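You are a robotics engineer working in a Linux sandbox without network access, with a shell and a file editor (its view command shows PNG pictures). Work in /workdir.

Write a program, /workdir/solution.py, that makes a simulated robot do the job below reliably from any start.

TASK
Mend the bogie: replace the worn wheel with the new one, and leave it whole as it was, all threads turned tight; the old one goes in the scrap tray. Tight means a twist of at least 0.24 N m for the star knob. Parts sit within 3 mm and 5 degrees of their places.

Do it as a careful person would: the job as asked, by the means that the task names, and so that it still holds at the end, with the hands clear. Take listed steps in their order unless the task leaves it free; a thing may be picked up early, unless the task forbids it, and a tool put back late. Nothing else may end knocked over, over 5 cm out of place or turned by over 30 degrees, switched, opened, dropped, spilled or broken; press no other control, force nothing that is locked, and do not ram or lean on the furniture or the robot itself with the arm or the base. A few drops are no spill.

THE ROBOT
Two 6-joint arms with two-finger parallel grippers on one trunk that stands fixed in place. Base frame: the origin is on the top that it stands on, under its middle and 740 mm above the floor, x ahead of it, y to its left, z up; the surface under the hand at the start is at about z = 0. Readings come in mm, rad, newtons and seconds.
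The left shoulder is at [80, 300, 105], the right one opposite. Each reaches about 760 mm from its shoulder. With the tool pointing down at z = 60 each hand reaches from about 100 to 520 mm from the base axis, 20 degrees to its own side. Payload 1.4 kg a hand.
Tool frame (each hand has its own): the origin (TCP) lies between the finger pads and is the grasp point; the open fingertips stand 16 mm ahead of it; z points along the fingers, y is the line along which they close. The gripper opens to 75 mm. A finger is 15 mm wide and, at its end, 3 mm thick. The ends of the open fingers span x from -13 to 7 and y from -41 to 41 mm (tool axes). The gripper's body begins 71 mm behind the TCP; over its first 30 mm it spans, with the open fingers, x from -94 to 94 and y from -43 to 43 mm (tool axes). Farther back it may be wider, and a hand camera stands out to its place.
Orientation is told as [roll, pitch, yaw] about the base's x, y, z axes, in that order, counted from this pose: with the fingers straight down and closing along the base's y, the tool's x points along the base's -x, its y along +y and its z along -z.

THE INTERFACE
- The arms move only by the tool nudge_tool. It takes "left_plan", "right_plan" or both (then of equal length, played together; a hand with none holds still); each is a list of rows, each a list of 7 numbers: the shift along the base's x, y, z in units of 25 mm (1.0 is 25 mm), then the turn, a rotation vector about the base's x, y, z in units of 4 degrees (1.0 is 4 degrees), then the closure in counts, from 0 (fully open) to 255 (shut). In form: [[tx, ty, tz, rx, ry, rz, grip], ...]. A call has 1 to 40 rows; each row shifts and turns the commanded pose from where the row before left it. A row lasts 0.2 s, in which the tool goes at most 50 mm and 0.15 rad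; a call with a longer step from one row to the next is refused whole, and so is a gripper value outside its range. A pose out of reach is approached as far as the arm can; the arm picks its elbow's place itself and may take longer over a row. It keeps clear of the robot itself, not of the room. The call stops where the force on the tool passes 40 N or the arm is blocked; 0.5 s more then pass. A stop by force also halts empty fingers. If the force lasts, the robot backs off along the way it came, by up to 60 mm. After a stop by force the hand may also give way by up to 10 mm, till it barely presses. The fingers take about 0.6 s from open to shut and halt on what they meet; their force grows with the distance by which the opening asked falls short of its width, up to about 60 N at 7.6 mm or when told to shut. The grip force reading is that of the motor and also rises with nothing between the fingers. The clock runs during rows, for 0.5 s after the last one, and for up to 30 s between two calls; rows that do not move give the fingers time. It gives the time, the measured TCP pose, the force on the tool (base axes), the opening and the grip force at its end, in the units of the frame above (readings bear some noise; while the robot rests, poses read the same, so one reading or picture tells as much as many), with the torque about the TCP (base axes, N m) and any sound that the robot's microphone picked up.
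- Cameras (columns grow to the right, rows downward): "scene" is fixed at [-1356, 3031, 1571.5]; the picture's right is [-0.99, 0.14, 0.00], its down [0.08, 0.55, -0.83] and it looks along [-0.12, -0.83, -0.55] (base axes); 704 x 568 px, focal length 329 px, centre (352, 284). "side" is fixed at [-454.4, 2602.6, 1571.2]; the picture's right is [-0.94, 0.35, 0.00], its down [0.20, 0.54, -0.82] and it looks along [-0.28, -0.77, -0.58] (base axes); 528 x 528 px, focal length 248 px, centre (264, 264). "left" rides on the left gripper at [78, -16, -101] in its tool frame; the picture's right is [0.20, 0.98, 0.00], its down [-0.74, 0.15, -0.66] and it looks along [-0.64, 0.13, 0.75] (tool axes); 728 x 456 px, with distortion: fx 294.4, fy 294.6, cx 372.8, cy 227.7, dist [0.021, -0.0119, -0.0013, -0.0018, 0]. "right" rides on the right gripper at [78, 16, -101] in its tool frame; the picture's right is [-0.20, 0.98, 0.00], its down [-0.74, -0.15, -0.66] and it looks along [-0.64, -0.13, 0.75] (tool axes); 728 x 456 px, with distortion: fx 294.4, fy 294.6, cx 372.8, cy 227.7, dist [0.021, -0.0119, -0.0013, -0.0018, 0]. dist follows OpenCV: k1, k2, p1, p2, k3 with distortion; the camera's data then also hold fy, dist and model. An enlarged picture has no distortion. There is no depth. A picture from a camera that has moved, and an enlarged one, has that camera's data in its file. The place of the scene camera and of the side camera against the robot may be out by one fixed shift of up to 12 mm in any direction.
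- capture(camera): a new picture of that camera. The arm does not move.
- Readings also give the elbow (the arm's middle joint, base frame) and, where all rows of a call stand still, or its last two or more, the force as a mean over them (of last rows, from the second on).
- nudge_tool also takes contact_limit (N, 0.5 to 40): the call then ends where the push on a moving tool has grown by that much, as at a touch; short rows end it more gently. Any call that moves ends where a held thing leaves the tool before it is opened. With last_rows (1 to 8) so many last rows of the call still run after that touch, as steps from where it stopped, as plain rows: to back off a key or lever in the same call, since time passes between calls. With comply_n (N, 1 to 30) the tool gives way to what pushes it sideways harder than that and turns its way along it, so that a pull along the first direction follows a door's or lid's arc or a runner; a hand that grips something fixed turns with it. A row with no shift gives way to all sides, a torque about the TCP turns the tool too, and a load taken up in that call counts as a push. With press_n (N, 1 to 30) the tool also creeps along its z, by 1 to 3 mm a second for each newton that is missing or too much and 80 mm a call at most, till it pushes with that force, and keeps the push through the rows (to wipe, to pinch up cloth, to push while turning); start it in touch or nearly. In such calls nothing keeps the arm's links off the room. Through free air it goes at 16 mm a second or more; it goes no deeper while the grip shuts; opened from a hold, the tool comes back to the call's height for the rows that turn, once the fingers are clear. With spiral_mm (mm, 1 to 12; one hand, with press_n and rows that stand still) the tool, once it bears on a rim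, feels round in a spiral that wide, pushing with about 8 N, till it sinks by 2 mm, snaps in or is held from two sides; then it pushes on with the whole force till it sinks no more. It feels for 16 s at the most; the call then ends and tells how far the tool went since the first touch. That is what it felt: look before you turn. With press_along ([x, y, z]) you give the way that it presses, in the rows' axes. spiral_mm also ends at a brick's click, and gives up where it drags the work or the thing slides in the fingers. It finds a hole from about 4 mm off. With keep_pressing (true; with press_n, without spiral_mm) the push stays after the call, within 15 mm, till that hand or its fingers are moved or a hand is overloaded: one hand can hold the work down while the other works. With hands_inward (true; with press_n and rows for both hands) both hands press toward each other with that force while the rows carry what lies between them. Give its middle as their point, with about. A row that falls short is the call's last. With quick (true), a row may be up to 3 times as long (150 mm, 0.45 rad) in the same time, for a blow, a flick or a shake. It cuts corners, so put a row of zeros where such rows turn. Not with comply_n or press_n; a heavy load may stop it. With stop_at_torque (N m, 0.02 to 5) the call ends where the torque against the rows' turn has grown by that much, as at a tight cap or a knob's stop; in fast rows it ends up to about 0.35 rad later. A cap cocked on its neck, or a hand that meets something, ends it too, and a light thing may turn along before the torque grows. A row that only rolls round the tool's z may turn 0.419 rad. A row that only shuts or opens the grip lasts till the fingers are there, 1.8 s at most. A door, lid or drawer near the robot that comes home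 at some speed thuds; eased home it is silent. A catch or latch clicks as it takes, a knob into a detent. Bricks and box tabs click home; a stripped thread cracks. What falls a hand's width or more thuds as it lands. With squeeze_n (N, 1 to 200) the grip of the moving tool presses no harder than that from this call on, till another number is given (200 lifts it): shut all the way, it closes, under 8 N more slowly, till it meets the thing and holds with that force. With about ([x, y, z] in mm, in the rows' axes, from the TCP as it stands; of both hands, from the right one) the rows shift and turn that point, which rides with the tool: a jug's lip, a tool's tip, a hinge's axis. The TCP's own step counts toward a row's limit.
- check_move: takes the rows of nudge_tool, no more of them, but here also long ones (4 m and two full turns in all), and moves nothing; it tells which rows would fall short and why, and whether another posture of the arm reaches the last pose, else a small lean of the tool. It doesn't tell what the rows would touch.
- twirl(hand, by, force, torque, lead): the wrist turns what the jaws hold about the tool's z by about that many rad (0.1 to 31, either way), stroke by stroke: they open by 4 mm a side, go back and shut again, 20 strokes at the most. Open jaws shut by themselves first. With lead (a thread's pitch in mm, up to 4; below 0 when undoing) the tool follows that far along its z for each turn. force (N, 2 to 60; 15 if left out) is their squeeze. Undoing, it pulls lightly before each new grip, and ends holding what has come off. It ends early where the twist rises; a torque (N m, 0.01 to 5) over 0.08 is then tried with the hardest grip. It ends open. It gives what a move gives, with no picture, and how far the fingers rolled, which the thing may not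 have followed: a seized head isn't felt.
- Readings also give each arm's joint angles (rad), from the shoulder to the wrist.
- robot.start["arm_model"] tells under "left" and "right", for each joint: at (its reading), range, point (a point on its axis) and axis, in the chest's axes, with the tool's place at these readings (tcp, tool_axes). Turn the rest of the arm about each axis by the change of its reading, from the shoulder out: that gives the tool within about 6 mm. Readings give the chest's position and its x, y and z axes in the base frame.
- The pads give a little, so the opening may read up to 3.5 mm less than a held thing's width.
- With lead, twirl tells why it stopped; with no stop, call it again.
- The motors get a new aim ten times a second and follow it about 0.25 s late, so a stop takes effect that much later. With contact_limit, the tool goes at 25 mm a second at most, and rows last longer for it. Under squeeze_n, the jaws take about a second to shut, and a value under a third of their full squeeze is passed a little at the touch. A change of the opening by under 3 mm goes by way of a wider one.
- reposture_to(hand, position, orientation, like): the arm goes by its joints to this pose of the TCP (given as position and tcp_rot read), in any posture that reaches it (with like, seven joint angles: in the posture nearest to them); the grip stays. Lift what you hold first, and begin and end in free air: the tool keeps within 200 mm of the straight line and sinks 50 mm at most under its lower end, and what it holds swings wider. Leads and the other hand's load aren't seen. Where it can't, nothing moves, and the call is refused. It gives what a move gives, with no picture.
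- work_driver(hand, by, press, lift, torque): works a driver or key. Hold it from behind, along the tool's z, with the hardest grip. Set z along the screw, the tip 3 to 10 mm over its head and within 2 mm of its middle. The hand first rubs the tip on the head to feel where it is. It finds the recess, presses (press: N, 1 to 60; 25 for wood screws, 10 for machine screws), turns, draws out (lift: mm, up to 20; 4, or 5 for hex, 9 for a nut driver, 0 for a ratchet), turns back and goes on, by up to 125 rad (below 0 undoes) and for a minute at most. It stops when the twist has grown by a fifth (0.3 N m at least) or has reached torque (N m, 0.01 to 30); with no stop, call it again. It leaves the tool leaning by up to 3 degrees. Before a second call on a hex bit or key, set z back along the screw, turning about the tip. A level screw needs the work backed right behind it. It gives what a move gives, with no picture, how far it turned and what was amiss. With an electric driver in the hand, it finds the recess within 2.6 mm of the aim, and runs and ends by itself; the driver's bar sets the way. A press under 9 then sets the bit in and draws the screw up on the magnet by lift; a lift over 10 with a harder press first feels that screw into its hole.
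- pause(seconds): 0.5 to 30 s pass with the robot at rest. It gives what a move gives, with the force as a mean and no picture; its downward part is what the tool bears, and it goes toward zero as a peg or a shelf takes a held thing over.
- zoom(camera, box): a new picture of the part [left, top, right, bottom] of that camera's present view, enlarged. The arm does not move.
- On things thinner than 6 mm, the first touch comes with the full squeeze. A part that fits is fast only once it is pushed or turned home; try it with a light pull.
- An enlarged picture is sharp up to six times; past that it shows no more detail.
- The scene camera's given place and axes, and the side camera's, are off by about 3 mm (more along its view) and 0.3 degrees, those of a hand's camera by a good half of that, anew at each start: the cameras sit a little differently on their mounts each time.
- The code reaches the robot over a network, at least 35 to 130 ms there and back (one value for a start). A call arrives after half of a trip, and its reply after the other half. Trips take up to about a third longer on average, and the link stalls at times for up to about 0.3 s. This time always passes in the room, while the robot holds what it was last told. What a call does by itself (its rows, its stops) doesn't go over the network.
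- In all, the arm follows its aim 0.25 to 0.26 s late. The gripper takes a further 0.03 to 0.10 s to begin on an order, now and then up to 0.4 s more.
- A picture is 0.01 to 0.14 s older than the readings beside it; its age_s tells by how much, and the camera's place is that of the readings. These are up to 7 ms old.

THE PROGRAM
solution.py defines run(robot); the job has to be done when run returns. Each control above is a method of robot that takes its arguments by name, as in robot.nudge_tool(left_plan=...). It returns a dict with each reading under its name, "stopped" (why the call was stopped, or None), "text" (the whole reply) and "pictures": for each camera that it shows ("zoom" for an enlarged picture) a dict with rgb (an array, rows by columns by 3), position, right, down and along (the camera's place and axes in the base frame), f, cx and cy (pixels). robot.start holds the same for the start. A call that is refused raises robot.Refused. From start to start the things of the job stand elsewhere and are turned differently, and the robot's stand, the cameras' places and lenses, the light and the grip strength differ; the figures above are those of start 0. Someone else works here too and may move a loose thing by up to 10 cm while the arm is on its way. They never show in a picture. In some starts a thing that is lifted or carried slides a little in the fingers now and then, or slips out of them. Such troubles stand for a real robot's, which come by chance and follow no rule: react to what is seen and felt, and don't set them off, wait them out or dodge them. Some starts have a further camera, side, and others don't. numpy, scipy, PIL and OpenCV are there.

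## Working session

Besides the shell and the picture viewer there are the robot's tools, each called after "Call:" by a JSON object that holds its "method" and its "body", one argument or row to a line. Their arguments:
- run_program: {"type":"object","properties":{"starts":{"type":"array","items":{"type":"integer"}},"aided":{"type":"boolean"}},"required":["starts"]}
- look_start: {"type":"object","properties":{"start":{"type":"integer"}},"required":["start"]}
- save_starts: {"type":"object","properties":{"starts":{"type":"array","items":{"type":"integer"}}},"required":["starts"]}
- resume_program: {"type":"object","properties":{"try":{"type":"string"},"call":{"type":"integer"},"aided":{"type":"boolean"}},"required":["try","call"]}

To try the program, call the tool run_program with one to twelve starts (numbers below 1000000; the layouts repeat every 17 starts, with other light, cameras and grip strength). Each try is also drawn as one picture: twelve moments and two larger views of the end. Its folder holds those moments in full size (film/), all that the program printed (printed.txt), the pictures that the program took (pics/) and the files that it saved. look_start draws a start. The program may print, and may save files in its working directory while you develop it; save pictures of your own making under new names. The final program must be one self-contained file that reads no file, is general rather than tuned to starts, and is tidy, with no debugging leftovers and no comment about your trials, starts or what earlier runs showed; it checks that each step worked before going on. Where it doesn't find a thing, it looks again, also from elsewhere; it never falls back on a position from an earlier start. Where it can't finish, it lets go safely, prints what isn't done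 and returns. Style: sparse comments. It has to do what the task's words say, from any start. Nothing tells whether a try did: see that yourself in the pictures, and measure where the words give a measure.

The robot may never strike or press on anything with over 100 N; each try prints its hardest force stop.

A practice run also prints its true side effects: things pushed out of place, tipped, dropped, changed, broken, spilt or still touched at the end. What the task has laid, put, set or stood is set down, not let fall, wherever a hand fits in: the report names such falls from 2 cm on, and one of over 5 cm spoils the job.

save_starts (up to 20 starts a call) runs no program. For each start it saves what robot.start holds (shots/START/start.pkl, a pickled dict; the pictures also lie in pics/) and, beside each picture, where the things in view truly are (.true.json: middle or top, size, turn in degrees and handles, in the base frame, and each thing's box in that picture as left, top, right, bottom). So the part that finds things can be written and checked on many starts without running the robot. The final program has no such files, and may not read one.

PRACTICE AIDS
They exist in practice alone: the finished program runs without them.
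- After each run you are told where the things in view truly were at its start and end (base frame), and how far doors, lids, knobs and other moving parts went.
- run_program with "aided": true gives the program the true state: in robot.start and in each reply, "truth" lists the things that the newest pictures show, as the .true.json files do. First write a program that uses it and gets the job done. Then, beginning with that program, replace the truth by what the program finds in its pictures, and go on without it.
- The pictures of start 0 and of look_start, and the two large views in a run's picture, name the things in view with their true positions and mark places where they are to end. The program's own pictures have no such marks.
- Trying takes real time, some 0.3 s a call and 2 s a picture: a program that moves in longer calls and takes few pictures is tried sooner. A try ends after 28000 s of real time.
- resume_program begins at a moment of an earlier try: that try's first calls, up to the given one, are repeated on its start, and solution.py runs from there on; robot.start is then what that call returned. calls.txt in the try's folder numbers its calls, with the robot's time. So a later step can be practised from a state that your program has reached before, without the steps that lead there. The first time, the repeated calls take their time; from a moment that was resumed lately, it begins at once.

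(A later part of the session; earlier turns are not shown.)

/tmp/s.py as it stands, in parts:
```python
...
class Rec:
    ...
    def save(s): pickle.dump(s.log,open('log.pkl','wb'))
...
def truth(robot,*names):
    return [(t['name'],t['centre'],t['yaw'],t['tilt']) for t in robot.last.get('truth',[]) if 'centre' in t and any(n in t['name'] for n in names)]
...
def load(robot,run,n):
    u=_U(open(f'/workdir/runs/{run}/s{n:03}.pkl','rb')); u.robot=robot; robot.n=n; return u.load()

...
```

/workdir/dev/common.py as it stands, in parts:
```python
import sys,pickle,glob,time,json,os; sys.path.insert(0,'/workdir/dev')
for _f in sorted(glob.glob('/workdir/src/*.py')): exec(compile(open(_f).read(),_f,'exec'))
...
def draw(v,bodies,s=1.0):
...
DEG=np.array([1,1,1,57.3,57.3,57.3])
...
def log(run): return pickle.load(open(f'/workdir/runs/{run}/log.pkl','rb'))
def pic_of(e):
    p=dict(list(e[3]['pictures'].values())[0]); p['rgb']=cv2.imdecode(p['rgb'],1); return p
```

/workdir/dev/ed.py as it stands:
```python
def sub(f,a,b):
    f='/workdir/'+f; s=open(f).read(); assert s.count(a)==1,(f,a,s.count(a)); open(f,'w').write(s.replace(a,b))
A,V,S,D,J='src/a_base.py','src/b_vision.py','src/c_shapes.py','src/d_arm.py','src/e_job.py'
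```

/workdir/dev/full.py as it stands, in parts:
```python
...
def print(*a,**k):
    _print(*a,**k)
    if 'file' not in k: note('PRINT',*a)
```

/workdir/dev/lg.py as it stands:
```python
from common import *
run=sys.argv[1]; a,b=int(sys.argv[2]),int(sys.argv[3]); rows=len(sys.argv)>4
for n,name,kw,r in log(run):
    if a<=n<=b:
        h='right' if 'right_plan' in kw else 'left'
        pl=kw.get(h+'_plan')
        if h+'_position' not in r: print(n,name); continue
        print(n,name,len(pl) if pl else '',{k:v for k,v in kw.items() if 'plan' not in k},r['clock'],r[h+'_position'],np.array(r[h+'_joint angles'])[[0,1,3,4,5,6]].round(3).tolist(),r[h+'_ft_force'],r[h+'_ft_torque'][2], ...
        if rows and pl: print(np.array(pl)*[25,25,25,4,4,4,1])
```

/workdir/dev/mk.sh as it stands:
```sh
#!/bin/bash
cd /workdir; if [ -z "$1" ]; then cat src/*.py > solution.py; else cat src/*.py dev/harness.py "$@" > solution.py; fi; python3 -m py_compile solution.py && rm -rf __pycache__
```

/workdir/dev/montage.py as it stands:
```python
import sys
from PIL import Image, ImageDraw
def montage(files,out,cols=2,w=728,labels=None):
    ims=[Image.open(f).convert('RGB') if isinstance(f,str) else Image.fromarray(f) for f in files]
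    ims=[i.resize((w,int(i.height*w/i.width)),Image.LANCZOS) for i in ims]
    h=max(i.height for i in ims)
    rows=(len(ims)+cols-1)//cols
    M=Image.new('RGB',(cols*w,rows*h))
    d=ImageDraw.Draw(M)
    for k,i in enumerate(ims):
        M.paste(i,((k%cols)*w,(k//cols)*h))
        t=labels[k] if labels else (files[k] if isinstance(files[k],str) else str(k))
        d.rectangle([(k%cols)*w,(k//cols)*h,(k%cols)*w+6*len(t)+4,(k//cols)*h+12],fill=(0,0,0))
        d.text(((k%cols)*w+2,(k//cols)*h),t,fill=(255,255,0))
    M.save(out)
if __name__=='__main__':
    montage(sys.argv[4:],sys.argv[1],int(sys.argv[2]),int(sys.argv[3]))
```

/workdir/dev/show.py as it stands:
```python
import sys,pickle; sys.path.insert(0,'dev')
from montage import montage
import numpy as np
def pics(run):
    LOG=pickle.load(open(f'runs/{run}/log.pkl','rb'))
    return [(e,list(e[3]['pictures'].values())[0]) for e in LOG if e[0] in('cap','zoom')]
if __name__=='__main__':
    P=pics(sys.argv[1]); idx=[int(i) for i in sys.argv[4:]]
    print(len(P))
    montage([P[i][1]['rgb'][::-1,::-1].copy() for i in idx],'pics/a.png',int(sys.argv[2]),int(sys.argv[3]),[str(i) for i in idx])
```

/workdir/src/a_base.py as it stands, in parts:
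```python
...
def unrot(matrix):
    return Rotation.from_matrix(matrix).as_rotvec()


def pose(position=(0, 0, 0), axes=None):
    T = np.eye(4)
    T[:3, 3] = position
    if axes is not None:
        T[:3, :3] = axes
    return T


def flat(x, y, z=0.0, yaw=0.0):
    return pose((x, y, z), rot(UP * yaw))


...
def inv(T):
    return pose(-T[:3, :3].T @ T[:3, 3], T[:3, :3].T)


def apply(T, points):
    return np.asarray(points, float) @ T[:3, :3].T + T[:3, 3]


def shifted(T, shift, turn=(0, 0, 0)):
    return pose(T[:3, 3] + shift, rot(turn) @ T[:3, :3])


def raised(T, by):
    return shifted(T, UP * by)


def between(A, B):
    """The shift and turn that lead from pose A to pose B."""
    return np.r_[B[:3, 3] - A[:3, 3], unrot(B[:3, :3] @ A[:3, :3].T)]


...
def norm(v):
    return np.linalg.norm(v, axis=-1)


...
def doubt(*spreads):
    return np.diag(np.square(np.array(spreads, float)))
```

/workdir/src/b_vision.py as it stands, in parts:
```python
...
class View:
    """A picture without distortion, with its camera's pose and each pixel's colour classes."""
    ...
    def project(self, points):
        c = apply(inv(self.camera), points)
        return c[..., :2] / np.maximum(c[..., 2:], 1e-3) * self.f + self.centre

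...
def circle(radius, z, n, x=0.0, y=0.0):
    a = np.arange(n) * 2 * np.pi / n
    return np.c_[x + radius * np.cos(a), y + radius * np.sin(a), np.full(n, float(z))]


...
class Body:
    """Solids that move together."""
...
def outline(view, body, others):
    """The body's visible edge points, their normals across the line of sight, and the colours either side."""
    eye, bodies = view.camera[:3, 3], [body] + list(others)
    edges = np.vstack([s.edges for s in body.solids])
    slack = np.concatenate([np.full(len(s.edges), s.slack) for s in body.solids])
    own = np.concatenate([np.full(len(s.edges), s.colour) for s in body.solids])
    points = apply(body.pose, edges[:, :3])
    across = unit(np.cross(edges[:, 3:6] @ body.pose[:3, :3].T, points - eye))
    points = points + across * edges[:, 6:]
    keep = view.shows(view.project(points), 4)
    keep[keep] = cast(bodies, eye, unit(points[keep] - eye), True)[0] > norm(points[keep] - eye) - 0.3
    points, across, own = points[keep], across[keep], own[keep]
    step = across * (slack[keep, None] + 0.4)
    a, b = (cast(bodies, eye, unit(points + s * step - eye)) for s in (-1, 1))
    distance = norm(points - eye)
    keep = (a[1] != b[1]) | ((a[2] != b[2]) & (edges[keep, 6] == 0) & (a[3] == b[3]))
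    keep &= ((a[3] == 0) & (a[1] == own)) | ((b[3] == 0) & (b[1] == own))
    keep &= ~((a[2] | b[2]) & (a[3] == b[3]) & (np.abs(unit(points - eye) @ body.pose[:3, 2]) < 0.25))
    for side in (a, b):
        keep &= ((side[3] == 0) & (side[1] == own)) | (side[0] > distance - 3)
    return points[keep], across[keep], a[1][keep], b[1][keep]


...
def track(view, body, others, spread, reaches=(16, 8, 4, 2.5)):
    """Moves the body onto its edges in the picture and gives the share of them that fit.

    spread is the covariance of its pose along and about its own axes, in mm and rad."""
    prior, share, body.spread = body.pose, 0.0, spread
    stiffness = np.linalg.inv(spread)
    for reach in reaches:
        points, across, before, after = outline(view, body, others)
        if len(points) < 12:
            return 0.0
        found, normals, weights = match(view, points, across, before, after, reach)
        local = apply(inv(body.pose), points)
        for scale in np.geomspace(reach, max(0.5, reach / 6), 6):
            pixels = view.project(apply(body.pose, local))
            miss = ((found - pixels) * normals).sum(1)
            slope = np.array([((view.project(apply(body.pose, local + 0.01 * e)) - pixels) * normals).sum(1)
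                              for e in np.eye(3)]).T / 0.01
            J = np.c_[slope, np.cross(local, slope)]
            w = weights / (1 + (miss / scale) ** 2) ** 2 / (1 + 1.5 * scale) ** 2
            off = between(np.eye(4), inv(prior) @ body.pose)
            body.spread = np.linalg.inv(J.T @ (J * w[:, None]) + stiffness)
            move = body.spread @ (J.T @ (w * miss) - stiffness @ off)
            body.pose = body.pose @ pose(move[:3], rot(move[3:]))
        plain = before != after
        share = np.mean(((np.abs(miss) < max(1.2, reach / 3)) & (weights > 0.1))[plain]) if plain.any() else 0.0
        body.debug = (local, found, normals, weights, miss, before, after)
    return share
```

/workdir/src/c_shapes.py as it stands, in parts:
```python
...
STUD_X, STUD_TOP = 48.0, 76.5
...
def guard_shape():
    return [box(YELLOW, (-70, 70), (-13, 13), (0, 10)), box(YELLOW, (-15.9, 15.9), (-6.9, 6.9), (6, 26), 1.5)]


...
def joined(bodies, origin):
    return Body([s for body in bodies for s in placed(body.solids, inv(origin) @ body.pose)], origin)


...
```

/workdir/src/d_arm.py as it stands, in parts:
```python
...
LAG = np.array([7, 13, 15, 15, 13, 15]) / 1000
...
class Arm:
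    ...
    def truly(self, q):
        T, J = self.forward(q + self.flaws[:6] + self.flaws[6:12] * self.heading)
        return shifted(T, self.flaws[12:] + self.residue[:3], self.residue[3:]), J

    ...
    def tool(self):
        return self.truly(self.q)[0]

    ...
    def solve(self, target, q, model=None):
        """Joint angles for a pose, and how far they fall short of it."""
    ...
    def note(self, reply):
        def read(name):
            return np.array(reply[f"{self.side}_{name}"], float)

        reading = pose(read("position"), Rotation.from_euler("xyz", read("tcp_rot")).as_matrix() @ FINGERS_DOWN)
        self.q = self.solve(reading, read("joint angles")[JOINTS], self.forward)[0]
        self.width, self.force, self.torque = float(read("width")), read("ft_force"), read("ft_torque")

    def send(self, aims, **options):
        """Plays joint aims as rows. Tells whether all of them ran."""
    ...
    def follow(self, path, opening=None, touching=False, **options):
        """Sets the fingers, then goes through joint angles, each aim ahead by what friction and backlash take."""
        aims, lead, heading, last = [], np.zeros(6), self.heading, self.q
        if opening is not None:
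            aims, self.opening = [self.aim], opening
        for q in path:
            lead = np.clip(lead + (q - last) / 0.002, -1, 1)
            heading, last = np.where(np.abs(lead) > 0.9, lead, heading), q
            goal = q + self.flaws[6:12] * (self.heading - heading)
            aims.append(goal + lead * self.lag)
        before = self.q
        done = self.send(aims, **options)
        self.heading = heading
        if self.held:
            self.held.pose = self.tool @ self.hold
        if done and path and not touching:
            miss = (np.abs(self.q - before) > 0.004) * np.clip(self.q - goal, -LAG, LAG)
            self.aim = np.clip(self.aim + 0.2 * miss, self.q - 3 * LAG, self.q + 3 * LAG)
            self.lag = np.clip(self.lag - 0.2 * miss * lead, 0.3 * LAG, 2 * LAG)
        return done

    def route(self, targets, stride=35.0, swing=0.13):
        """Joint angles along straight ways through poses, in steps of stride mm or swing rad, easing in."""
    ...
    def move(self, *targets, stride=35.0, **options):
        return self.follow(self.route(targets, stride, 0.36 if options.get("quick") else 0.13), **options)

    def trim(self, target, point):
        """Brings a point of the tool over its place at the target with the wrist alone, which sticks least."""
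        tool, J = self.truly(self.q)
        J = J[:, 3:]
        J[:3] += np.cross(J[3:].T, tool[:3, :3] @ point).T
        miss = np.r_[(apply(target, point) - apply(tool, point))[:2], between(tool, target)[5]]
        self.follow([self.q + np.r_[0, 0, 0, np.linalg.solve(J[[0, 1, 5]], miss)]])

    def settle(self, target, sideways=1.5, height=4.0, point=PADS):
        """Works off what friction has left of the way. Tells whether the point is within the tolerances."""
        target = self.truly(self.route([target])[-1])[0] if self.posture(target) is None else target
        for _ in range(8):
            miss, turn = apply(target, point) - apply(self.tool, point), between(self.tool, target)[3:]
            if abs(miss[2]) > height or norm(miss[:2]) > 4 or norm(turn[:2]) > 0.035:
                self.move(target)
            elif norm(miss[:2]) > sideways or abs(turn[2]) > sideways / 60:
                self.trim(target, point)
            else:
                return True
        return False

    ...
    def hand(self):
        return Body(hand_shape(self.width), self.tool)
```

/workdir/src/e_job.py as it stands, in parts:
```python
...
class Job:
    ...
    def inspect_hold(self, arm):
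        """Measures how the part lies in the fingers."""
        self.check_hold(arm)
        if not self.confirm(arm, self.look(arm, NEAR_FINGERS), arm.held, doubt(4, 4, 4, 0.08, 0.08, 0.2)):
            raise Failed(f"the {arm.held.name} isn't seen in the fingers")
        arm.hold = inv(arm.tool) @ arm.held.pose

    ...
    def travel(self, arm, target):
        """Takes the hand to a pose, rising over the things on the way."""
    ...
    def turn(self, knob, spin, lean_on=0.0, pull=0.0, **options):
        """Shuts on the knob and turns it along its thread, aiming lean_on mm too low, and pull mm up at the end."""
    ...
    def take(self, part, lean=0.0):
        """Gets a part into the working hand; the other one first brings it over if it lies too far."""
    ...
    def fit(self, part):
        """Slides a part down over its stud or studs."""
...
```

```bash
cd /workdir && export OMP_NUM_THREADS=1; sed -n '/STEP take off the left/,$p' runs/020_start2/trace.txt | cut -c1-200 | head -30; python3 dev/lg.py 020_start2 133 139; python3 dev/lg.py 020_start2 29 37; python3 dev/lg.py 020_start0 122 126 r;  python3 dev/lg.py 020_start0 201 203 r; python3 dev/lg.py 020_start0 210 212 r;python3 dev/lg.py 020_start0 217 219 r; python3 dev/montage.py pics/a.png 2 700 runs/020_start2/o139.jpg runs/020_start3/o137.jpg runs/020_start3/o127.jpg runs/020_start0/o218.jpg
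```

```text
94 STEP take off the left knob
96 look l True 0.91 [ 1.   1.3  0.5  0.1 -0.1  0.1]
96   confirm left knob True (0.61, 0.75, 1) [450.5  90.5  61.3] yaw 180.0 tilt 0.2 [([448.0, 91.0, 70.0], -180.0, 0)]
100   settle True 3 [ 1.1  0.6 -2.8  0.4 -0.   0. ]
101 turn True 208.0 over 0.47 spin 1.18 [-1.9 -0.9 -2.4  1.2  2.9  0. ] [-9.8  6.4 -6.2] -0.08 32.9 [([448.0, 91.0, 71.0], -44.0, 0)]
104   settle True 2 [ 2.1 -0.5  0.7  0.1 -0.3  0.1]
105 turn True 217.7 over 0.94 spin 1.18 [-1.4 -0.2  1.1  1.2  2.8  0. ] [-10.2   7.1  -4. ] -0.1 32.6 [([448.0, 91.0, 71.0], 90.0, 0)]
108   settle True 2 [ 1.   0.   0.2 -0.1 -0.2  0. ]
109 turn True 227.5 over 1.41 spin 1.18 [-1.4 -0.2  0.8  1.4  2.8  0. ] [-10.7   5.9  -5.6] -0.11 32.9 [([448.0, 91.0, 72.0], -134.0, 0)]
111 turn True 235.3 over 1.88 spin 1.18 [-1.4 -0.4 -1.6  1.5  2.5  0. ] [-9.4  6.3 -6.6] -0.04 32.4 [([448.0, 91.0, 72.0], 0.0, 0)]
113 turn True 242.8 over 2.35 spin 1.18 [ 0.4  1.2 -1.3  1.8  2.4  0. ] [-11.1   7.8  -5.7] -0.07 32.6 [([448.0, 91.0, 73.0], 137.0, 0)]
115 turn True 250.4 over 2.82 spin 1.18 [-1.   0.2 -0.4  1.6  2.6  0. ] [-10.1   5.7  -5.9] -0.04 32.6 [([448.0, 91.0, 73.0], -90.0, 0)]
117 turn True 257.6 over 3.28 spin 1.18 [-0.8 -0.   0.4  1.9  2.2  0. ] [-11.3   6.7  -5.8] -0.09 32.9 [([448.0, 91.0, 74.0], 46.0, 0)]
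119 turn True 265.1 over 3.75 spin 1.18 [-1.8 -0.9  0.9  1.5  2.9  0. ] [-9.6  6.4 -4.8] -0.05 32.6 [([448.0, 91.0, 74.0], 180.0, 0)]
121 turn True 272.3 over 4.22 spin 1.18 [-0.9  0.   0.3  1.9  2.6  0. ] [-12.2   7.2  -5.9] -0.09 32.9 [([448.0, 91.0, 75.0], -44.0, 0)]
123 turn True 279.9 over 4.69 spin 1.18 [-0.9 -0.1  0.1  1.5  2.5  0. ] [-8.7  7.  -7.1] -0.08 32.4 [([448.0, 91.0, 75.0], 89.0, 0)]
125 turn True 287.1 over 5.16 spin 1.18 [-1.2 -0.4 -0.3  1.4  2.8  0. ] [-10.7   7.4  -5.6] -0.1 32.9 [([448.0, 91.0, 76.0], -135.0, 0)]
127 turn True 294.6 over 5.63 spin 1.18 [-2.2 -1.2 -0.1  1.4  2.9  0. ] [-9.4  7.3 -5. ] -0.1 32.4 [([448.0, 91.0, 76.0], -1.0, 0)]
129 turn True 301.7 over 6.1 spin 1.18 [-0.4  1.1  0.4  1.7  2.3  0. ] [-10.7   7.3  -5.9] -0.09 32.9 [([448.0, 91.0, 77.0], 135.0, 0)]
131 turn True 309.3 over 6.57 spin 1.17 [-1.2 -0.6  1.   1.6  2.6  0. ] [-9.3  6.8 -7.3] -0.07 32.4 [([448.0, 91.0, 77.0], -91.0, 0)]
133 turn True 316.9 over 7.04 spin 1.18 [-1.2 -0.3  0.3  1.6  2.3  0. ] [-10.8   7.   -5.9] -0.07 32.9 [([448.0, 91.0, 78.0], 45.0, 0)]
135 turn True 324.4 over 7.5 spin 1.18 [-1.6 -0.4  0.3  1.6  2.6  0. ] [-9.9  6.8 -4. ] -0.05 32.4 [([448.0, 91.0, 78.0], 178.0, 0)]
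137 turn True 332.0 over 7.5 spin 1.17 [-0.9 -2.6 18.2  1.  -0.  -0. ] [-6.3  3.7 -3.7] -0.1 32.6 [([446.0, 86.0, 98.0], -47.0, 1)]
139 look l True 0.75 [ 1.8 -0.5 -0.4 -0.3 -0.1 -0.2]
139   confirm left knob False (0.34, 0.36, 1) [453.2  86.9  88.9] yaw -43.6 tilt 1.5 [([449.0, 85.0, 111.0], -47.0, 1)]
139 PRINT trouble: the left knob isn't seen in the fingers
141 look l True 0.72 [-0.2  0.2  0.1 -0.   0.   0. ]
141   confirm left knob False (0.33, 0.35, 1) [452.7  85.2 102.9] yaw -43.8 tilt 3.3 [([447.0, 84.0, 125.0], -47.0, 3)]
141 PRINT trouble: the left knob isn't seen in the fingers
143 look l True 0.67 [-0.8  0.5 -0.5  0.1  0.2  0. ]
133 nudge_tool 11 {'quick': True} 316.9 [444.6, 88.1, 90.9] [0.466, 0.759, 0.895, 1.463, 1.714, 1.155] [-10.8, 7.0, -5.9] -0.07 32.9 
134 nudge_tool 14 {'quick': True} 321.4 [448.2, 93.0, 90.4] [0.52, 0.691, 1.012, 1.361, 1.414, -1.141] [7.2, -3.0, 1.6] 0.06 47.8 
135 nudge_tool 11 {'quick': True} 324.4 [444.3, 88.0, 91.4] [0.466, 0.766, 0.883, 1.475, 1.712, 1.152] [-9.9, 6.8, -4.0] -0.05 32.4 
136 nudge_tool 14 {'quick': True} 329.0 [448.3, 91.2, 89.8] [0.522, 0.698, 1.002, 1.367, 1.407, -1.143] [6.1, -2.8, 2.5] 0.05 48.5 
137 nudge_tool 11 {'quick': True} 332.0 [445.1, 85.7, 109.4] [0.475, 0.73, 0.869, 1.48, 1.723, 1.157] [-6.3, 3.7, -3.7] -0.1 32.6 
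138 nudge_tool 3 {} 333.3 [446.3, 82.4, 123.3] [0.48, 0.728, 0.817, 1.508, 1.723, 1.161] [-0.4, 1.1, -2.7] -0.01 32.6 
139 zoom
29 nudge_tool 12 {'quick': True} 50.0 [353.4, 92.9, 79.3] [0.723, 0.272, 1.696, 1.175, 1.557, -1.972] [1.6, -2.0, 0.9] 0.05 48.0 
30 nudge_tool 2 {} 51.2 [353.5, 91.1, 79.4] [0.726, 0.271, 1.696, 1.169, 1.559, -1.972] [1.8, -1.5, 0.3] -0.05 48.0 
31 nudge_tool 2 {} 52.2 [351.7, 92.5, 79.5] [0.726, 0.271, 1.696, 1.178, 1.56, -1.972] [2.1, -0.9, -1.2] -0.01 48.0 
32 nudge_tool 2 {} 53.2 [352.9, 92.0, 79.3] [0.724, 0.271, 1.696, 1.173, 1.559, -1.972] [1.8, -1.2, 0.3] -0.03 48.0 
33 nudge_tool 2 {} 54.4 [352.6, 91.5, 79.4] [0.726, 0.271, 1.696, 1.175, 1.559, -1.972] [1.5, -0.6, -0.6] 0.0 48.0 
34 nudge_tool 2 {} 55.4 [352.4, 92.8, 79.4] [0.724, 0.271, 1.696, 1.178, 1.559, -1.972] [-1.1, 0.9, -2.6] -0.06 48.0 
35 nudge_tool 2 {} 56.4 [352.4, 91.8, 79.6] [0.726, 0.271, 1.696, 1.175, 1.559, -1.97] [1.8, -0.3, -0.8] -0.1 48.0 
36 nudge_tool 2 {} 57.5 [352.1, 92.0, 79.7] [0.726, 0.271, 1.696, 1.176, 1.56, -1.972] [0.2, 0.0, -1.0] 0.01 48.0 
37 nudge_tool 2 {} 58.5 [353.2, 91.6, 80.4] [0.726, 0.271, 1.693, 1.176, 1.559, -1.972] [-1.6, 1.4, -2.5] 0.0 48.0 
122 nudge_tool 1 {} 305.2 [260.1, 159.5, 111.1] [0.588, 0.12, 1.766, 1.319, 1.571, 0.129] [-1.3, 0.5, -1.0] 0.01 50.4 
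[[ -1.61   1.91   0.63   0.33   0.48  -0.94 255.  ]]
123 zoom
124 nudge_tool 4 {} 307.4 [260.2, 159.2, 94.9] [0.588, 0.136, 1.815, 1.262, 1.569, 0.131] [0.9, -1.5, 0.6] 0.01 50.4 
[[  2.08  -2.84 -12.27  -0.49   0.04   0.04 255.  ]
 [ -0.09   0.43  -6.66   0.24   0.37  -0.06 255.  ]
 [ -0.03   0.29  -3.71  -0.01   0.    -0.04 255.  ]
 [ -0.02   0.1   -1.23  -0.     0.    -0.01 255.  ]]
125 nudge_tool 11 {} 310.3 [257.4, 160.6, 76.8] [0.59, 0.122, 1.901, 1.176, 1.569, 0.131] [1.7, -0.9, 25.3] 0.0 50.4 
[[ -0.83  -0.58  -4.69   0.14   0.36   0.2  255.  ]
 [ -0.08   0.25  -5.28   0.13   0.06  -0.04 255.  ]
 [ -0.02   0.21  -4.56   0.03  -0.09  -0.04 255.  ]
 [ -0.02   0.21  -4.56   0.03  -0.09  -0.04 255.  ]
 [ -0.02   0.21  -4.55   0.03  -0.09  -0.04 255.  ]
 [ -0.02   0.21  -4.55   0.03  -0.09  -0.04 255.  ]
 [ -0.08   0.12  -4.55  -0.    -0.07  -0.03 255.  ]
 [ -0.11   0.07  -4.55  -0.02  -0.06  -0.03 255.  ]
 [ -0.11   0.07  -4.54  -0.02  -0.06  -0.03 255.  ]
 [ -0.08   0.05  -3.41  -0.02  -0.05  -0.02 255.  ]
 [ -0.03   0.02  -1.13  -0.01  -0.02  -0.01 255.  ]]
126 nudge_tool 7 {} 312.3 [259.0, 159.7, 113.5] [0.59, 0.115, 1.761, 1.33, 1.569, 0.129] [0.0, 0.3, -3.5] 0.02 50.4 
[[ -0.12  -0.77  25.54  -0.86  -0.91   0.14 255.  ]
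 [ -0.12  -0.77  25.54  -0.86  -0.91   0.14 255.  ]
 [ -0.21   0.14   7.6    0.     0.     0.   255.  ]
 [ -0.21   0.14   7.6   -0.    -0.     0.   255.  ]
 [ -0.21   0.14   7.6   -0.    -0.     0.   255.  ]
 [ -0.14   0.09   5.69  -0.    -0.     0.   255.  ]
 [ -0.07   0.05   1.9   -0.    -0.     0.   255.  ]]
201 nudge_tool 1 {} 386.9 [256.8, 205.7, 112.4] [0.37, 0.017, 1.873, 1.321, 1.552, 0.311] [0.0, -0.8, -0.6] 0.06 31.4 
[[  3.59   0.36  -0.9   -0.67  -0.76  -2.13 255.  ]]
202 zoom
203 nudge_tool 4 {} 389.2 [255.7, 205.2, 106.0] [0.374, 0.019, 1.897, 1.299, 1.552, 0.311] [1.8, -2.0, 9.8] -0.12 31.4 
[[  0.12   0.42 -11.4    1.01   0.53   1.08 255.  ]
 [ -0.18  -0.49  -4.49   0.03   0.03   0.14 255.  ]
 [ -0.13  -0.37  -3.28   0.01  -0.     0.11 255.  ]
 [ -0.05  -0.12  -1.09   0.    -0.     0.04 255.  ]]
210 nudge_tool 1 {} 396.6 [256.6, 205.4, 115.8] [0.365, 0.007, 1.868, 1.326, 1.541, 0.302] [0.5, 0.1, -0.6] -0.03 31.4 
[[  7.07  -2.9   -1.92  -0.92  -1.78  -0.47 255.  ]]
211 zoom
212 nudge_tool 5 {} 398.9 [254.5, 205.8, 106.6] [0.368, 0.01, 1.904, 1.297, 1.541, 0.302] [0.8, -1.1, 10.4] -0.03 31.4 
[[ -3.85   2.99 -10.53   0.99   1.59  -0.02 255.  ]
 [ -0.01  -0.09  -4.65   0.05   0.11   0.02 255.  ]
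 [ -0.01  -0.09  -4.24   0.    -0.     0.02 255.  ]
 [ -0.    -0.07  -3.18   0.    -0.     0.02 255.  ]
 [ -0.01  -0.02  -1.06   0.    -0.     0.01 255.  ]]
217 nudge_tool 1 {} 404.6 [256.8, 205.0, 113.8] [0.367, 0.01, 1.874, 1.319, 1.541, 0.311] [-1.0, 0.7, -1.5] 0.03 31.4 
[[ -1.67  -3.86   5.93  -1.12   0.51   0.51 255.  ]]
218 zoom
219 nudge_tool 4 {} 406.7 [256.3, 205.3, 106.4] [0.365, 0.019, 1.897, 1.297, 1.543, 0.312] [3.1, -2.6, 11.9] -0.05 31.4 
[[  0.59   1.54 -11.76   0.76   0.38   0.32 255.  ]
 [ -0.05   0.37  -5.62   0.06   0.19  -0.08 255.  ]
 [ -0.02   0.27  -3.7   -0.01  -0.    -0.06 255.  ]
 [ -0.02   0.09  -1.23  -0.    -0.    -0.02 255.  ]]
```

View /workdir/pics/a.png

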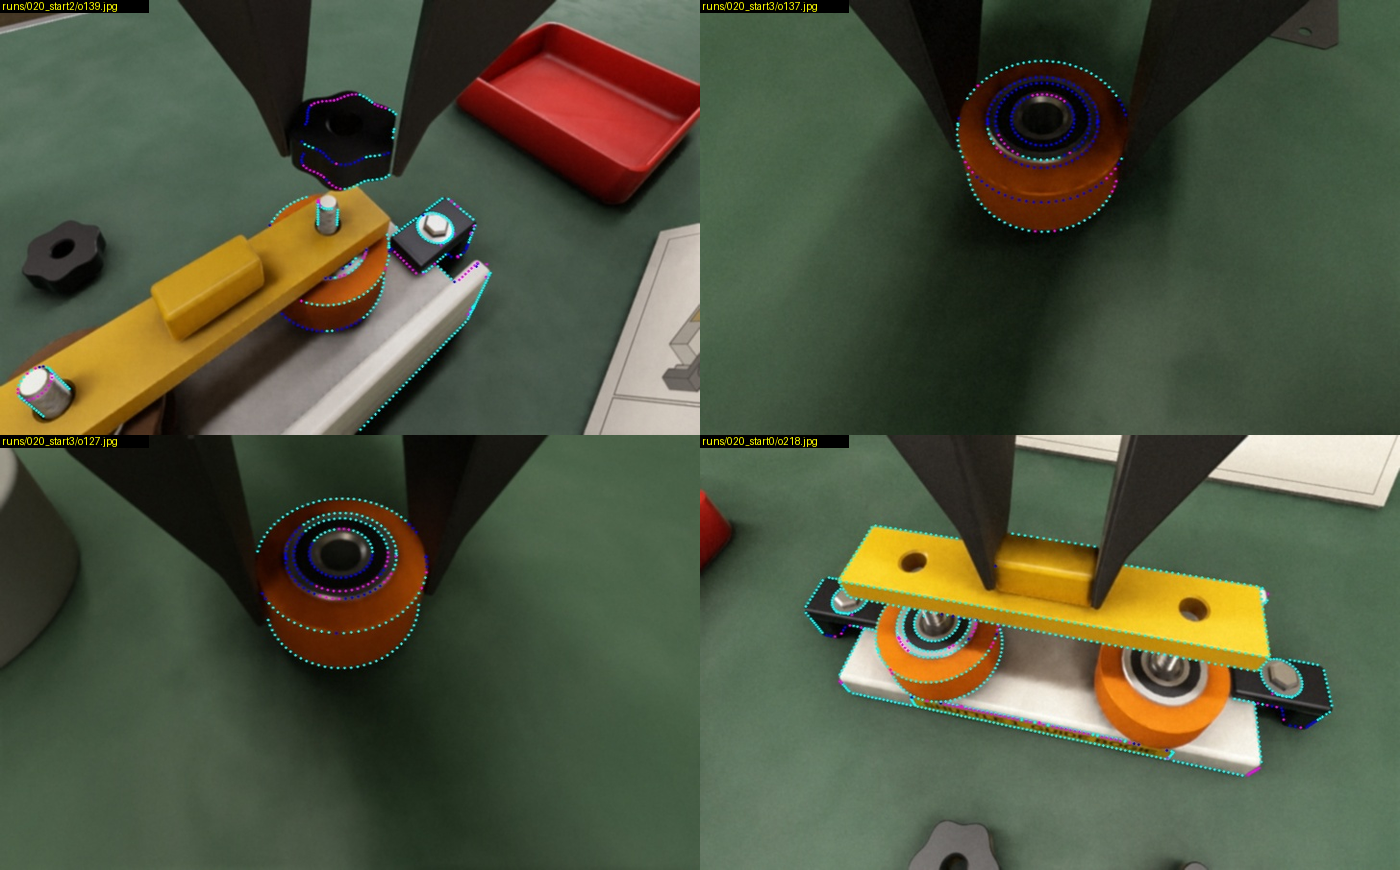

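```bash
cd /workdir && export OMP_NUM_THREADS=1; cat >> dev/common.py <<'E'
class _U(pickle.Unpickler):
    def persistent_load(s,n): return None if n=='robot' else globals()[n]
def state(run,n): return _U(open(f'/workdir/runs/{run}/s{n:03}.pkl','rb')).load()[0]
def view_at(arm,e):
    arm.note(e[3]) if arm.side+'_position' in e[3] else None
    v=View(pic_of(e)); v.camera=arm.tool@arm.mount; return v
def pz(T): return f'{T[:3,3].round(2)} rot {np.degrees(unrot(T[:3,:3])).round(2)}'
E
cat > dev/t14.py <<'E'
from common import *
run='020_start0'; job=state(run,134); arm=job.arm; B=job.fixed[0].pose
L={e[0]:e for e in log(run)}
print([t for t in L[218][3]['truth'] if 'guard' in t['name']])
rows=[]
for n in (151,160,165,174,178,190,193,202,205,211,214,218,221,226):
    arm.note(L[n-1][3]); arm.residue*=0
    v=view_at(arm,L[n]); t=[t for t in L[n][3]['truth'] if 'guard' in t['name']][0]
    Tt=inv(flat(259,200,0,-np.pi/2))@flat(*t['centre'],np.radians(t['yaw']))
    g=Body(guard_shape(),B@Tt@flat(0,0,-13)); hand=arm.hand()
    track(v,g,job.fixed+[job.new,hand],doubt(4,4,4,.08,.08,.2),(24,12,6,4,2.5))
    r=[]
    for anchors in ([job.fixed[0]],job.fixed,job.fixed+[job.new],[job.fixed[1],job.new]):
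        b=joined(anchors,B); others=[x for x in job.fixed+[job.new] if x not in anchors]+[hand,g]
        sh=track(v,b,others,doubt(3,3,3,.02,.02,.02),(12,6,4,2.5))
        r.append(between(Tt,inv(b.pose)@g.pose@flat(0,0,13))*DEG)
    rows.append(r); print(n,np.array(r)[:,[0,1,2,5]].round(1).tolist())
print(np.mean(rows,0)); print(np.std(rows,0))
E
python3 dev/t14.py
```

```text
[{'name': 'wheel guard', 'centre': [258.0, 201.0, 97.0], 'size': [140.0, 26.0, 26.0], 'yaw': -91.0, 'tilt': 1, 'foot_top_z': [82.0, 111.0]}]
151 [[0.8, 0.4, -0.9, 0.2], [0.9, 0.5, -0.9, 0.2], [1.0, 0.4, -0.9, 0.2], [1.2, 0.6, -1.0, 0.2]]
160 [[-0.7, -0.4, -0.1, 0.4], [-0.4, -0.0, -0.1, 0.4], [-0.4, -0.1, -0.1, 0.4], [-0.3, 0.1, -0.1, 0.4]]
165 [[0.6, 0.4, -0.6, 0.7], [0.8, 0.7, -0.7, 0.7], [0.9, 0.6, -0.7, 0.8], [1.0, 0.8, -0.8, 0.8]]
174 [[0.0, -0.5, 0.1, 0.7], [0.1, -0.2, 0.1, 0.7], [0.2, -0.3, 0.2, 0.7], [0.3, -0.1, 0.1, 0.7]]
178 [[1.0, -0.1, -0.1, 0.8], [1.2, 0.3, -0.1, 0.8], [1.4, 0.2, -0.1, 0.8], [1.5, 0.4, -0.1, 0.8]]
190 [[0.1, 0.1, -0.2, 0.5], [0.3, 0.5, -0.2, 0.5], [0.3, 0.5, -0.2, 0.5], [0.5, 0.6, -0.2, 0.6]]
193 [[1.1, 0.1, -0.4, 0.7], [1.3, 0.7, -0.4, 0.7], [1.4, 0.6, -0.4, 0.7], [1.5, 0.8, -0.4, 0.7]]
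202 [[1.3, 0.3, -0.3, 1.0], [1.7, 0.8, -0.3, 1.0], [1.8, 0.6, -0.3, 1.0], [1.9, 0.9, -0.4, 1.0]]
205 [[0.3, 0.1, -0.2, 0.9], [0.8, 0.7, -0.2, 1.0], [0.8, 0.6, -0.2, 1.0], [0.9, 0.9, -0.3, 0.9]]
211 [[0.7, -0.1, -0.5, 0.4], [0.6, 0.3, -0.5, 0.4], [0.7, 0.3, -0.5, 0.4], [0.7, 0.5, -0.5, 0.4]]
214 [[0.6, 0.1, -0.0, 0.4], [0.6, 0.4, -0.0, 0.4], [0.7, 0.3, -0.0, 0.4], [0.7, 0.5, -0.1, 0.3]]
218 [[1.0, 0.3, -0.7, 1.0], [1.1, 0.8, -0.7, 1.0], [1.1, 0.8, -0.7, 1.0], [1.3, 1.0, -0.7, 1.0]]
221 [[0.7, 0.4, -0.2, 1.0], [0.7, 0.7, -0.1, 1.0], [0.7, 0.7, -0.2, 1.0], [0.8, 0.9, -0.3, 1.0]]
226 [[1.4, -0.1, -0.5, 1.1], [1.5, 0.2, -0.5, 1.1], [1.6, 0.1, -0.5, 1.1], [1.7, 0.3, -0.6, 1.2]]
[[ 0.63  0.07 -0.32  0.13  0.3   0.69]
 [ 0.79  0.45 -0.31 -0.13  0.36  0.71]
 [ 0.88  0.39 -0.31 -0.08  0.4   0.71]
 [ 0.98  0.57 -0.38 -0.26  0.48  0.71]]
[[0.55 0.28 0.28 0.23 0.49 0.28]
 [0.54 0.3  0.29 0.23 0.53 0.29]
 [0.55 0.3  0.29 0.23 0.53 0.29]
 [0.57 0.32 0.29 0.24 0.55 0.29]]
```

```bash
cd /workdir && cat > /tmp/e.py <<'E'
import sys; sys.path.insert(0,'/workdir/dev')
from ed import *
sub(D,"miss = (np.abs(self.q - before) > 0.004) * np.clip(self.q - goal, -LAG, LAG)","miss = (np.abs(lead) > 0.9) * np.clip(self.q - goal, -LAG, LAG)")
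sub(D,"        before = self.q\n","")
sub(D,'''    def trim(self, target, point):
        """Brings a point of the tool over its place at the target with the wrist alone, which sticks least."""
        tool, J = self.truly(self.q)
        J = J[:, 3:]
        J[:3] += np.cross(J[3:].T, tool[:3, :3] @ point).T
        miss = np.r_[(apply(target, point) - apply(tool, point))[:2], between(tool, target)[5]]
        self.follow([self.q + np.r_[0, 0, 0, np.linalg.solve(J[[0, 1, 5]], miss)]])
''','''    def by_wrist(self, point, x, y, yaw):
        """The change of the wrist's joints, which stick least, that shifts a point of the tool and turns about it."""
        tool, J = self.truly(self.q)
        J = J[:, 3:]
        J[:3] += np.cross(J[3:].T, tool[:3, :3] @ point).T
        return np.r_[0, 0, 0, np.linalg.solve(J[[0, 1, 5]], (x, y, yaw))]

    def feel_round(self, target, point):
        """Leans toward a pose, and rubs a point round in a widening spiral."""
        goal = self.route([target])[-1]
        spiral = [self.by_wrist(point, r * np.cos(0.8 * i), r * np.sin(0.8 * i), 0.005 * r * np.sin(1.9 * i))
                  for i, r in enumerate(np.linspace(1.5, 6, 30))]
        self.follow([goal + step for step in spiral] + [goal], touching=True)
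''')
sub(D,"self.trim(target, point)","self.follow([self.q + self.by_wrist(point, *miss[:2], turn[2])])")
sub(V,"return points[keep], across[keep], a[1][keep], b[1][keep]","return points[keep], across[keep], a[1][keep], b[1][keep], (a[3] != b[3])[keep]")
sub(V,"points, across, before, after = outline","points, across, before, after, outer = outline")
sub(V,"""        plain = before != after
        share = np.mean(((np.abs(miss) < max(1.2, reach / 3)) & (weights > 0.1))[plain]) if plain.any() else 0.0
""","""        share = np.sum(outer & (np.abs(miss) < max(1.2, reach / 3)) & (weights > 0.1)) / max(outer.sum(), 1)
""")
sub(V,"""The body's visible edge points, their normals across the line of sight, and the colours either side.""","""The body's visible edge points, their normals, the colours either side, and which lie on its silhouette.""")
sub(V,"gives the share of them that fit.","gives the share of its silhouette that fits.")
E
python3 /tmp/e.py
cat > dev/z1.py <<'E'
def run(robot):
    global R
    R=robot=Rec(robot); job,first=load(robot,'020_start0',134); arm=job.arm; part=job.guard; arm.lag=LAG.copy()
    try:
        job.take(part)
        over0=raised(part.seat,STUD_TOP+6-part.seat[2,3]); job.travel(arm,raised(over0@inv(arm.hold),5))
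        for off in [(0,0,0),(0,0,0),(1,0,0),(-1,0,0),(0,1,0),(0,-1,0),(0,0,1),(0,0,-1),(2,0,-1),(-2,0,1),(0,2,1.5),(0,-2,-1.5)]:
            over=over0@flat(*off[:2],0,np.radians(off[2])); n0=R.n
            for _ in range(3):
                arm.settle(over@inv(arm.hold),.5,3,arm.hold[:3,3]); job.inspect_hold(arm); miss=between(over,part.pose)
                if norm(miss[:2])<.8 and abs(miss[5])<.012: break
            rel=lambda: (between(np.eye(4),inv(over0)@part.pose)*DEG+[0,0,6,0,0,0])[[0,1,2,5]].round(1).tolist()
            s=f'{off} n{R.n-n0} {rel()}'
            target=shifted(arm.tool,-miss[:3])
            arm.move(raised(target,-13),stride=5,touching=True); s+=f' > {rel()} F{arm.force[2]}'
            for k in range(2):
                if part.pose[2,3]>STUD_TOP-3:
                    arm.feel_round(raised(target,-10.5),arm.hold[:3,3]); s+=f' W {rel()} F{arm.force[2]}'
                    arm.move(raised(target,-14),stride=5,touching=True); s+=f' > {rel()[2]}'
            print(s)
            arm.move(raised(target,2),stride=8)
    finally: robot.save()
E
dev/mk.sh dev/full.py dev/z1.py
```

```text
(no output)
```

Call:
{"method": "resume_program", "body": {
  "try": "020_start0",
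  "call": 134,
  "aided": true
}}

```text
start 0: the program ran to its end; ended at 620 s after 161 calls; force stops 0; side effects: shuttle guard is still touched; picture: runs/021_start0/film.png
truly, at the start (base frame, mm): scrap tray top [259.0, 480.0, 4.0], turned -90.0 degrees; leaflet middle [536.0, 202.0, 133.0], turned -93.0 degrees; scrap tray middle [259.0, 480.0, 18.0], turned -90.0 degrees
truly, at the end (base frame, mm): wheel middle [259.0, 248.0, 38.0], turned -90.0 degrees; wheel middle [259.0, 152.0, 38.0], turned 44.0 degrees; wheel guard middle [258.0, 202.0, 98.0], turned -92.0 degrees; star knob middle [180.0, 219.0, 9.0], turned 126.0 degrees; star knob middle [183.0, 130.0, 9.0], turned 157.0 degrees; worn wheel middle [258.0, 480.0, 17.0], turned -31.0 degrees; scrap tray top [259.0, 480.0, 4.0], turned -90.0 degrees; leaflet middle [536.0, 202.0, 133.0], turned -93.0 degrees; scrap tray middle [259.0, 480.0, 18.0], turned -90.0 degrees
(0, 0, 0) n7 [-0.1, -0.1, 4.4, 0.7] > [-1.0, -1.6, -1.0, 0.7] F10.4 W [-1.7, -1.9, -0.9, 0.6] F6.9 > -1.3 W [-1.0, -2.5, -0.9, 0.6] F5.7 > -0.9
(0, 0, 0) n7 [0.1, -0.4, 8.0, 0.4] > [-0.2, -1.1, -0.6, 0.3] F11.1 W [-2.7, -1.7, -1.0, -0.1] F5.8 > -0.9 W [-3.2, -1.7, -0.7, -0.2] F7.3 > -0.9
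(1, 0, 0) n9 [0.7, -0.1, 7.0, 0.1] > [1.3, -0.4, -2.3, -0.1] F8.5 W [0.8, -0.9, -7.8, 0.3] F0.3 > -8.5
(-1, 0, 0) n8 [-1.0, 0.1, 6.0, -0.4] > [-2.0, -2.5, -0.1, -0.4] F11.0 W [-2.9, -2.8, -0.4, -0.5] F9.9 > -0.3 W [-2.9, -3.3, -0.3, -0.5] F9.0 > -0.5
(0, 1, 0) n6 [0.3, 1.2, 6.8, 0.5] > [-0.9, -2.0, -0.6, 0.8] F11.3 W [-2.2, -2.4, -0.9, 0.5] F7.9 > -0.9 W [-3.0, -2.6, -0.5, 0.3] F8.3 > -0.7
(0, -1, 0) n2 [0.1, -1.3, 8.3, 0.3] > [-1.4, -3.9, -0.4, 0.2] F12.0 W [-2.5, -4.4, -0.4, 0.1] F7.5 > -0.7 W [-3.4, -4.6, -0.6, 0.1] F9.2 > -0.6
(0, 0, 1) n2 [-0.7, 0.2, 8.7, 0.8] > [-0.8, -1.4, -0.4, 1.1] F11.9 W [-2.3, -1.9, -0.5, 0.8] F6.4 > -0.7 W [-3.6, -2.1, -0.6, 0.8] F8.5 > -0.8
(0, 0, -1) n15 [-1.2, 0.1, 8.5, -2.1] > [-0.4, -1.1, 0.3, -1.9] F8.4 W [-2.6, -1.2, 0.5, -2.0] F5.1 > 0.1 W [-2.6, -1.1, 0.4, -2.0] F9.1 > 0.3
(2, 0, -1) n7 [2.2, 0.1, 5.7, -1.1] > [0.9, -2.3, -1.2, -1.2] F11.4 W [0.5, -2.7, -1.1, -1.3] F7.7 > -1.1 W [0.6, -3.1, -1.0, -1.3] F4.5 > -1.1
(-2, 0, 1) n7 [-1.9, 0.1, 4.7, 0.9] > [-2.3, -0.4, 0.4, 0.8] F12.2 W [-3.7, -0.7, 0.4, 1.0] F9.2 > 0.4 W [-4.3, -0.9, 0.3, 1.2] F9.3 > 0.2
(0, 2, 1.5) n9 [0.1, 2.3, 6.8, 1.4] > [-1.0, -2.1, 0.9, 1.4] F12.7 W [-2.2, -1.4, 0.7, 2.0] F11.2 > 0.9 W [-2.4, -2.2, 0.5, 1.4] F11.0 > 0.5
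(0, -2, -1.5) n7 [0.2, -1.5, 4.8, -1.3] > [0.1, -1.6, -2.7, -1.4] F8.6 W [1.9, -2.6, -3.1, -1.9] F4.2 > -3.2
```

```bash
cd /workdir && grep "confirm guard" runs/020_start0/trace.txt | head -3; cat > dev/z2.py <<'E'
def run(robot):
    global R
    R=robot=Rec(robot); job,first=load(robot,'020_start0',134); arm=job.arm; part=job.guard; arm.lag=LAG.copy()
    try:
        job.take(part)
        over0=raised(part.seat,STUD_TOP+6-part.seat[2,3]); job.travel(arm,raised(over0@inv(arm.hold),5))
        rel=lambda: (between(np.eye(4),inv(over0)@part.pose)*DEG+[0,0,6,0,0,0]).round(1).tolist()
        def see(tag):
            a=rel(); job.inspect_hold(arm); print(tag,R.n,a[:3],rel(),truth(R,'guard')[0][1:3],arm.force)
        over=over0@flat(0.9,0,0,.007)
        for _ in range(3):
            arm.settle(over@inv(arm.hold),.5,3,arm.hold[:3,3]); see('hover'); miss=between(over,part.pose)
            if norm(miss[:2])<.6 and abs(miss[5])<.008: break
        target=shifted(arm.tool,-miss[:3])
        for dz in (-5,-8,-11,-14):
            arm.move(raised(target,dz),stride=5,touching=True); see(f'down{dz}')
        if part.pose[2,3]>STUD_TOP-3:
            arm.send([arm.aim]*2,press_n=8,spiral_mm=4); arm.held.pose=arm.tool@arm.hold; see('spiral')
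        if part.pose[2,3]<STUD_TOP-3:
            goal=arm.route([raised(target,-16)])[-1]
            for o in [(5,0,0),(-5,0,0),(0,5,0),(0,-5,0),(0,0,.06),(0,0,-.06)]:
                arm.follow([goal+arm.by_wrist(arm.hold[:3,3],*o)]*2,touching=True); see(f'push{o}')
    finally: robot.save()
E
dev/mk.sh dev/full.py dev/z2.py
```

```text
81   confirm guard True (0.92, 0.94, 1) [256.7 199.7  52.1] yaw -92.8 tilt 0.1 [([259.0, 200.0, 65.0], -90.0, 0)]
85   confirm guard True (0.91, 0.94, 1) [257.7 199.4  86.5] yaw -92.6 tilt 0.6 [([260.0, 200.0, 100.0], -90.0, 1)]
87   confirm guard True (0.96, 0.99, 1) [109.5 149.8  14.2] yaw -93.0 tilt 0.3 [([115.0, 144.0, 26.0], -90.0, 1)]
```

Call:
{"method": "resume_program", "body": {
  "try": "020_start0",
  "call": 134,
  "aided": true
}}

```text
start 0: the program ran to its end; ended at 361 s after 38 calls; force stops 0; side effects: shuttle guard is still touched; picture: runs/022_start0/film.png
truly, at the start (base frame, mm): scrap tray top [259.0, 480.0, 4.0], turned -90.0 degrees; leaflet middle [536.0, 202.0, 133.0], turned -93.0 degrees; scrap tray middle [259.0, 480.0, 18.0], turned -90.0 degrees
truly, at the end (base frame, mm): wheel middle [259.0, 248.0, 38.0], turned -90.0 degrees; wheel middle [259.0, 152.0, 38.0], turned 44.0 degrees; wheel guard middle [259.0, 200.0, 80.0], turned -91.0 degrees; star knob middle [180.0, 219.0, 9.0], turned 126.0 degrees; star knob middle [183.0, 130.0, 9.0], turned 157.0 degrees; worn wheel middle [258.0, 480.0, 17.0], turned -31.0 degrees; scrap tray top [259.0, 480.0, 4.0], turned -90.0 degrees; leaflet middle [536.0, 202.0, 133.0], turned -93.0 degrees; scrap tray middle [259.0, 480.0, 18.0], turned -90.0 degrees
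hover 150 [0.7, 0.8, 6.2] [1.4, 1.2, 5.8, 0.4, -0.1, 0.4] ([260.0, 199.0, 96.0], -90.0) [-0.7  0.1 -1.5]
hover 152 [0.8, 0.1, 6.0] [1.0, -0.0, 6.0, 0.6, 0.4, 0.6] ([259.0, 200.0, 96.0], -90.0) [-0.8  0.4 -1.5]
down-5 154 [1.4, 0.9, 2.0] [1.9, 1.2, 1.8, 0.5, 1.0, 1.0] ([260.0, 199.0, 92.0], -90.0) [ 0.7 -0.9  0.4]
down-8 156 [1.8, 1.2, -1.4] [1.6, 0.9, -1.3, 0.6, 0.7, 0.9] ([259.0, 200.0, 89.0], -90.0) [ 0.6 -0.6  0.3]
down-11 158 [1.9, 1.0, -3.8] [1.6, 1.0, -3.8, 0.5, 0.7, 0.8] ([260.0, 200.0, 86.0], -90.0) [-0.3  0.1  0.5]
down-14 160 [1.5, 0.9, -7.8] [1.3, 0.9, -7.6, 0.5, 0.2, 0.6] ([260.0, 200.0, 82.0], -90.0) [ 0.4 -1.5  0.9]
push(5, 0, 0) 162 [1.1, 1.5, -10.0] [0.6, 0.9, -9.7, 0.4, -0.0, 0.4] ([260.0, 200.0, 80.0], -90.0) [-0.9 -0.4  0.8]
push(-5, 0, 0) 164 [0.4, -1.6, -9.9] [0.4, -0.6, -10.1, -0.2, -0.1, 0.4] ([258.0, 200.0, 80.0], -90.0) [-1.6  0.1 -2.1]
push(0, 5, 0) 166 [-0.8, 0.2, -10.5] [-0.1, -0.4, -10.2, -0.1, 0.0, 0.4] ([259.0, 201.0, 80.0], -90.0) [ 0.2 -1.8 -1.4]
push(0, -5, 0) 168 [2.4, -0.3, -10.1] [1.1, -0.0, -10.1, -0.2, -0.4, 0.3] ([259.0, 200.0, 80.0], -90.0) [-2.   1.2 -2. ]
push(0, 0, 0.06) 170 [-0.6, -0.1, -10.0] [0.5, 0.1, -10.0, -0.1, -0.0, 1.3] ([259.0, 200.0, 80.0], -89.0) [ 0.2  0.4 -2.3]
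push(0, 0, -0.06) 172 [1.6, 0.6, -10.4] [0.5, 0.2, -10.1, -0.1, -0.3, -0.5] ([259.0, 200.0, 80.0], -91.0) [-0.4 -0.6 -0.9]
```

```bash
cd /workdir && export OMP_NUM_THREADS=1; cat > dev/t15.py <<'E'
from common import *
job=state('020_start0',134); arm=job.arm; B=job.fixed[0].pose
L={e[0]:e for e in log('022_start0')}; ims=[]
for n,z in ((152,82.5),(170,66.5)):
    arm.note(L[n-1][3]); arm.residue*=0
    v=view_at(arm,L[n]); hand=arm.hand()
    g=Body(guard_shape(),B@flat(0.7,0,z)); 
    print(track(v,g,job.fixed+[job.new,hand],doubt(4,4,4,.08,.08,.2),(24,12,6,4,2.5)))
    b=joined(job.fixed+[job.new],B); print(track(v,b,[hand,g],doubt(3,3,3,.02,.02,.02),(12,6,4,2.5)))
    print(pz(inv(b.pose)@g.pose))
    s=4; im=draw(v,[g,b],s)[::-1,::-1].copy()
    for x in (-48,48):
        for p in v.project(apply(g.pose,circle(4.8,10,24,x))): cv2.circle(im,tuple(int(a) for a in (p+.5)*s),2,(255,255,255),-1)
    im=im[::-1,::-1]; c=(v.size-v.project(apply(g.pose,(0,0,0))))*s
    ims.append(im[int(c[1])-260:int(c[1])+520,int(c[0])-1120:int(c[0])+1120].copy())
montage(ims,'pics/a.png',1,2000)
E
python3 dev/t15.py
```

```text
0.7965116279069767
0.8195121951219512
[ 1.16 -0.   82.52] rot [0.55 0.42 0.6 ]
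0.8841463414634146
0.8220858895705522
[ 0.37  0.04 66.44] rot [-0.07 -0.24  1.12]
```

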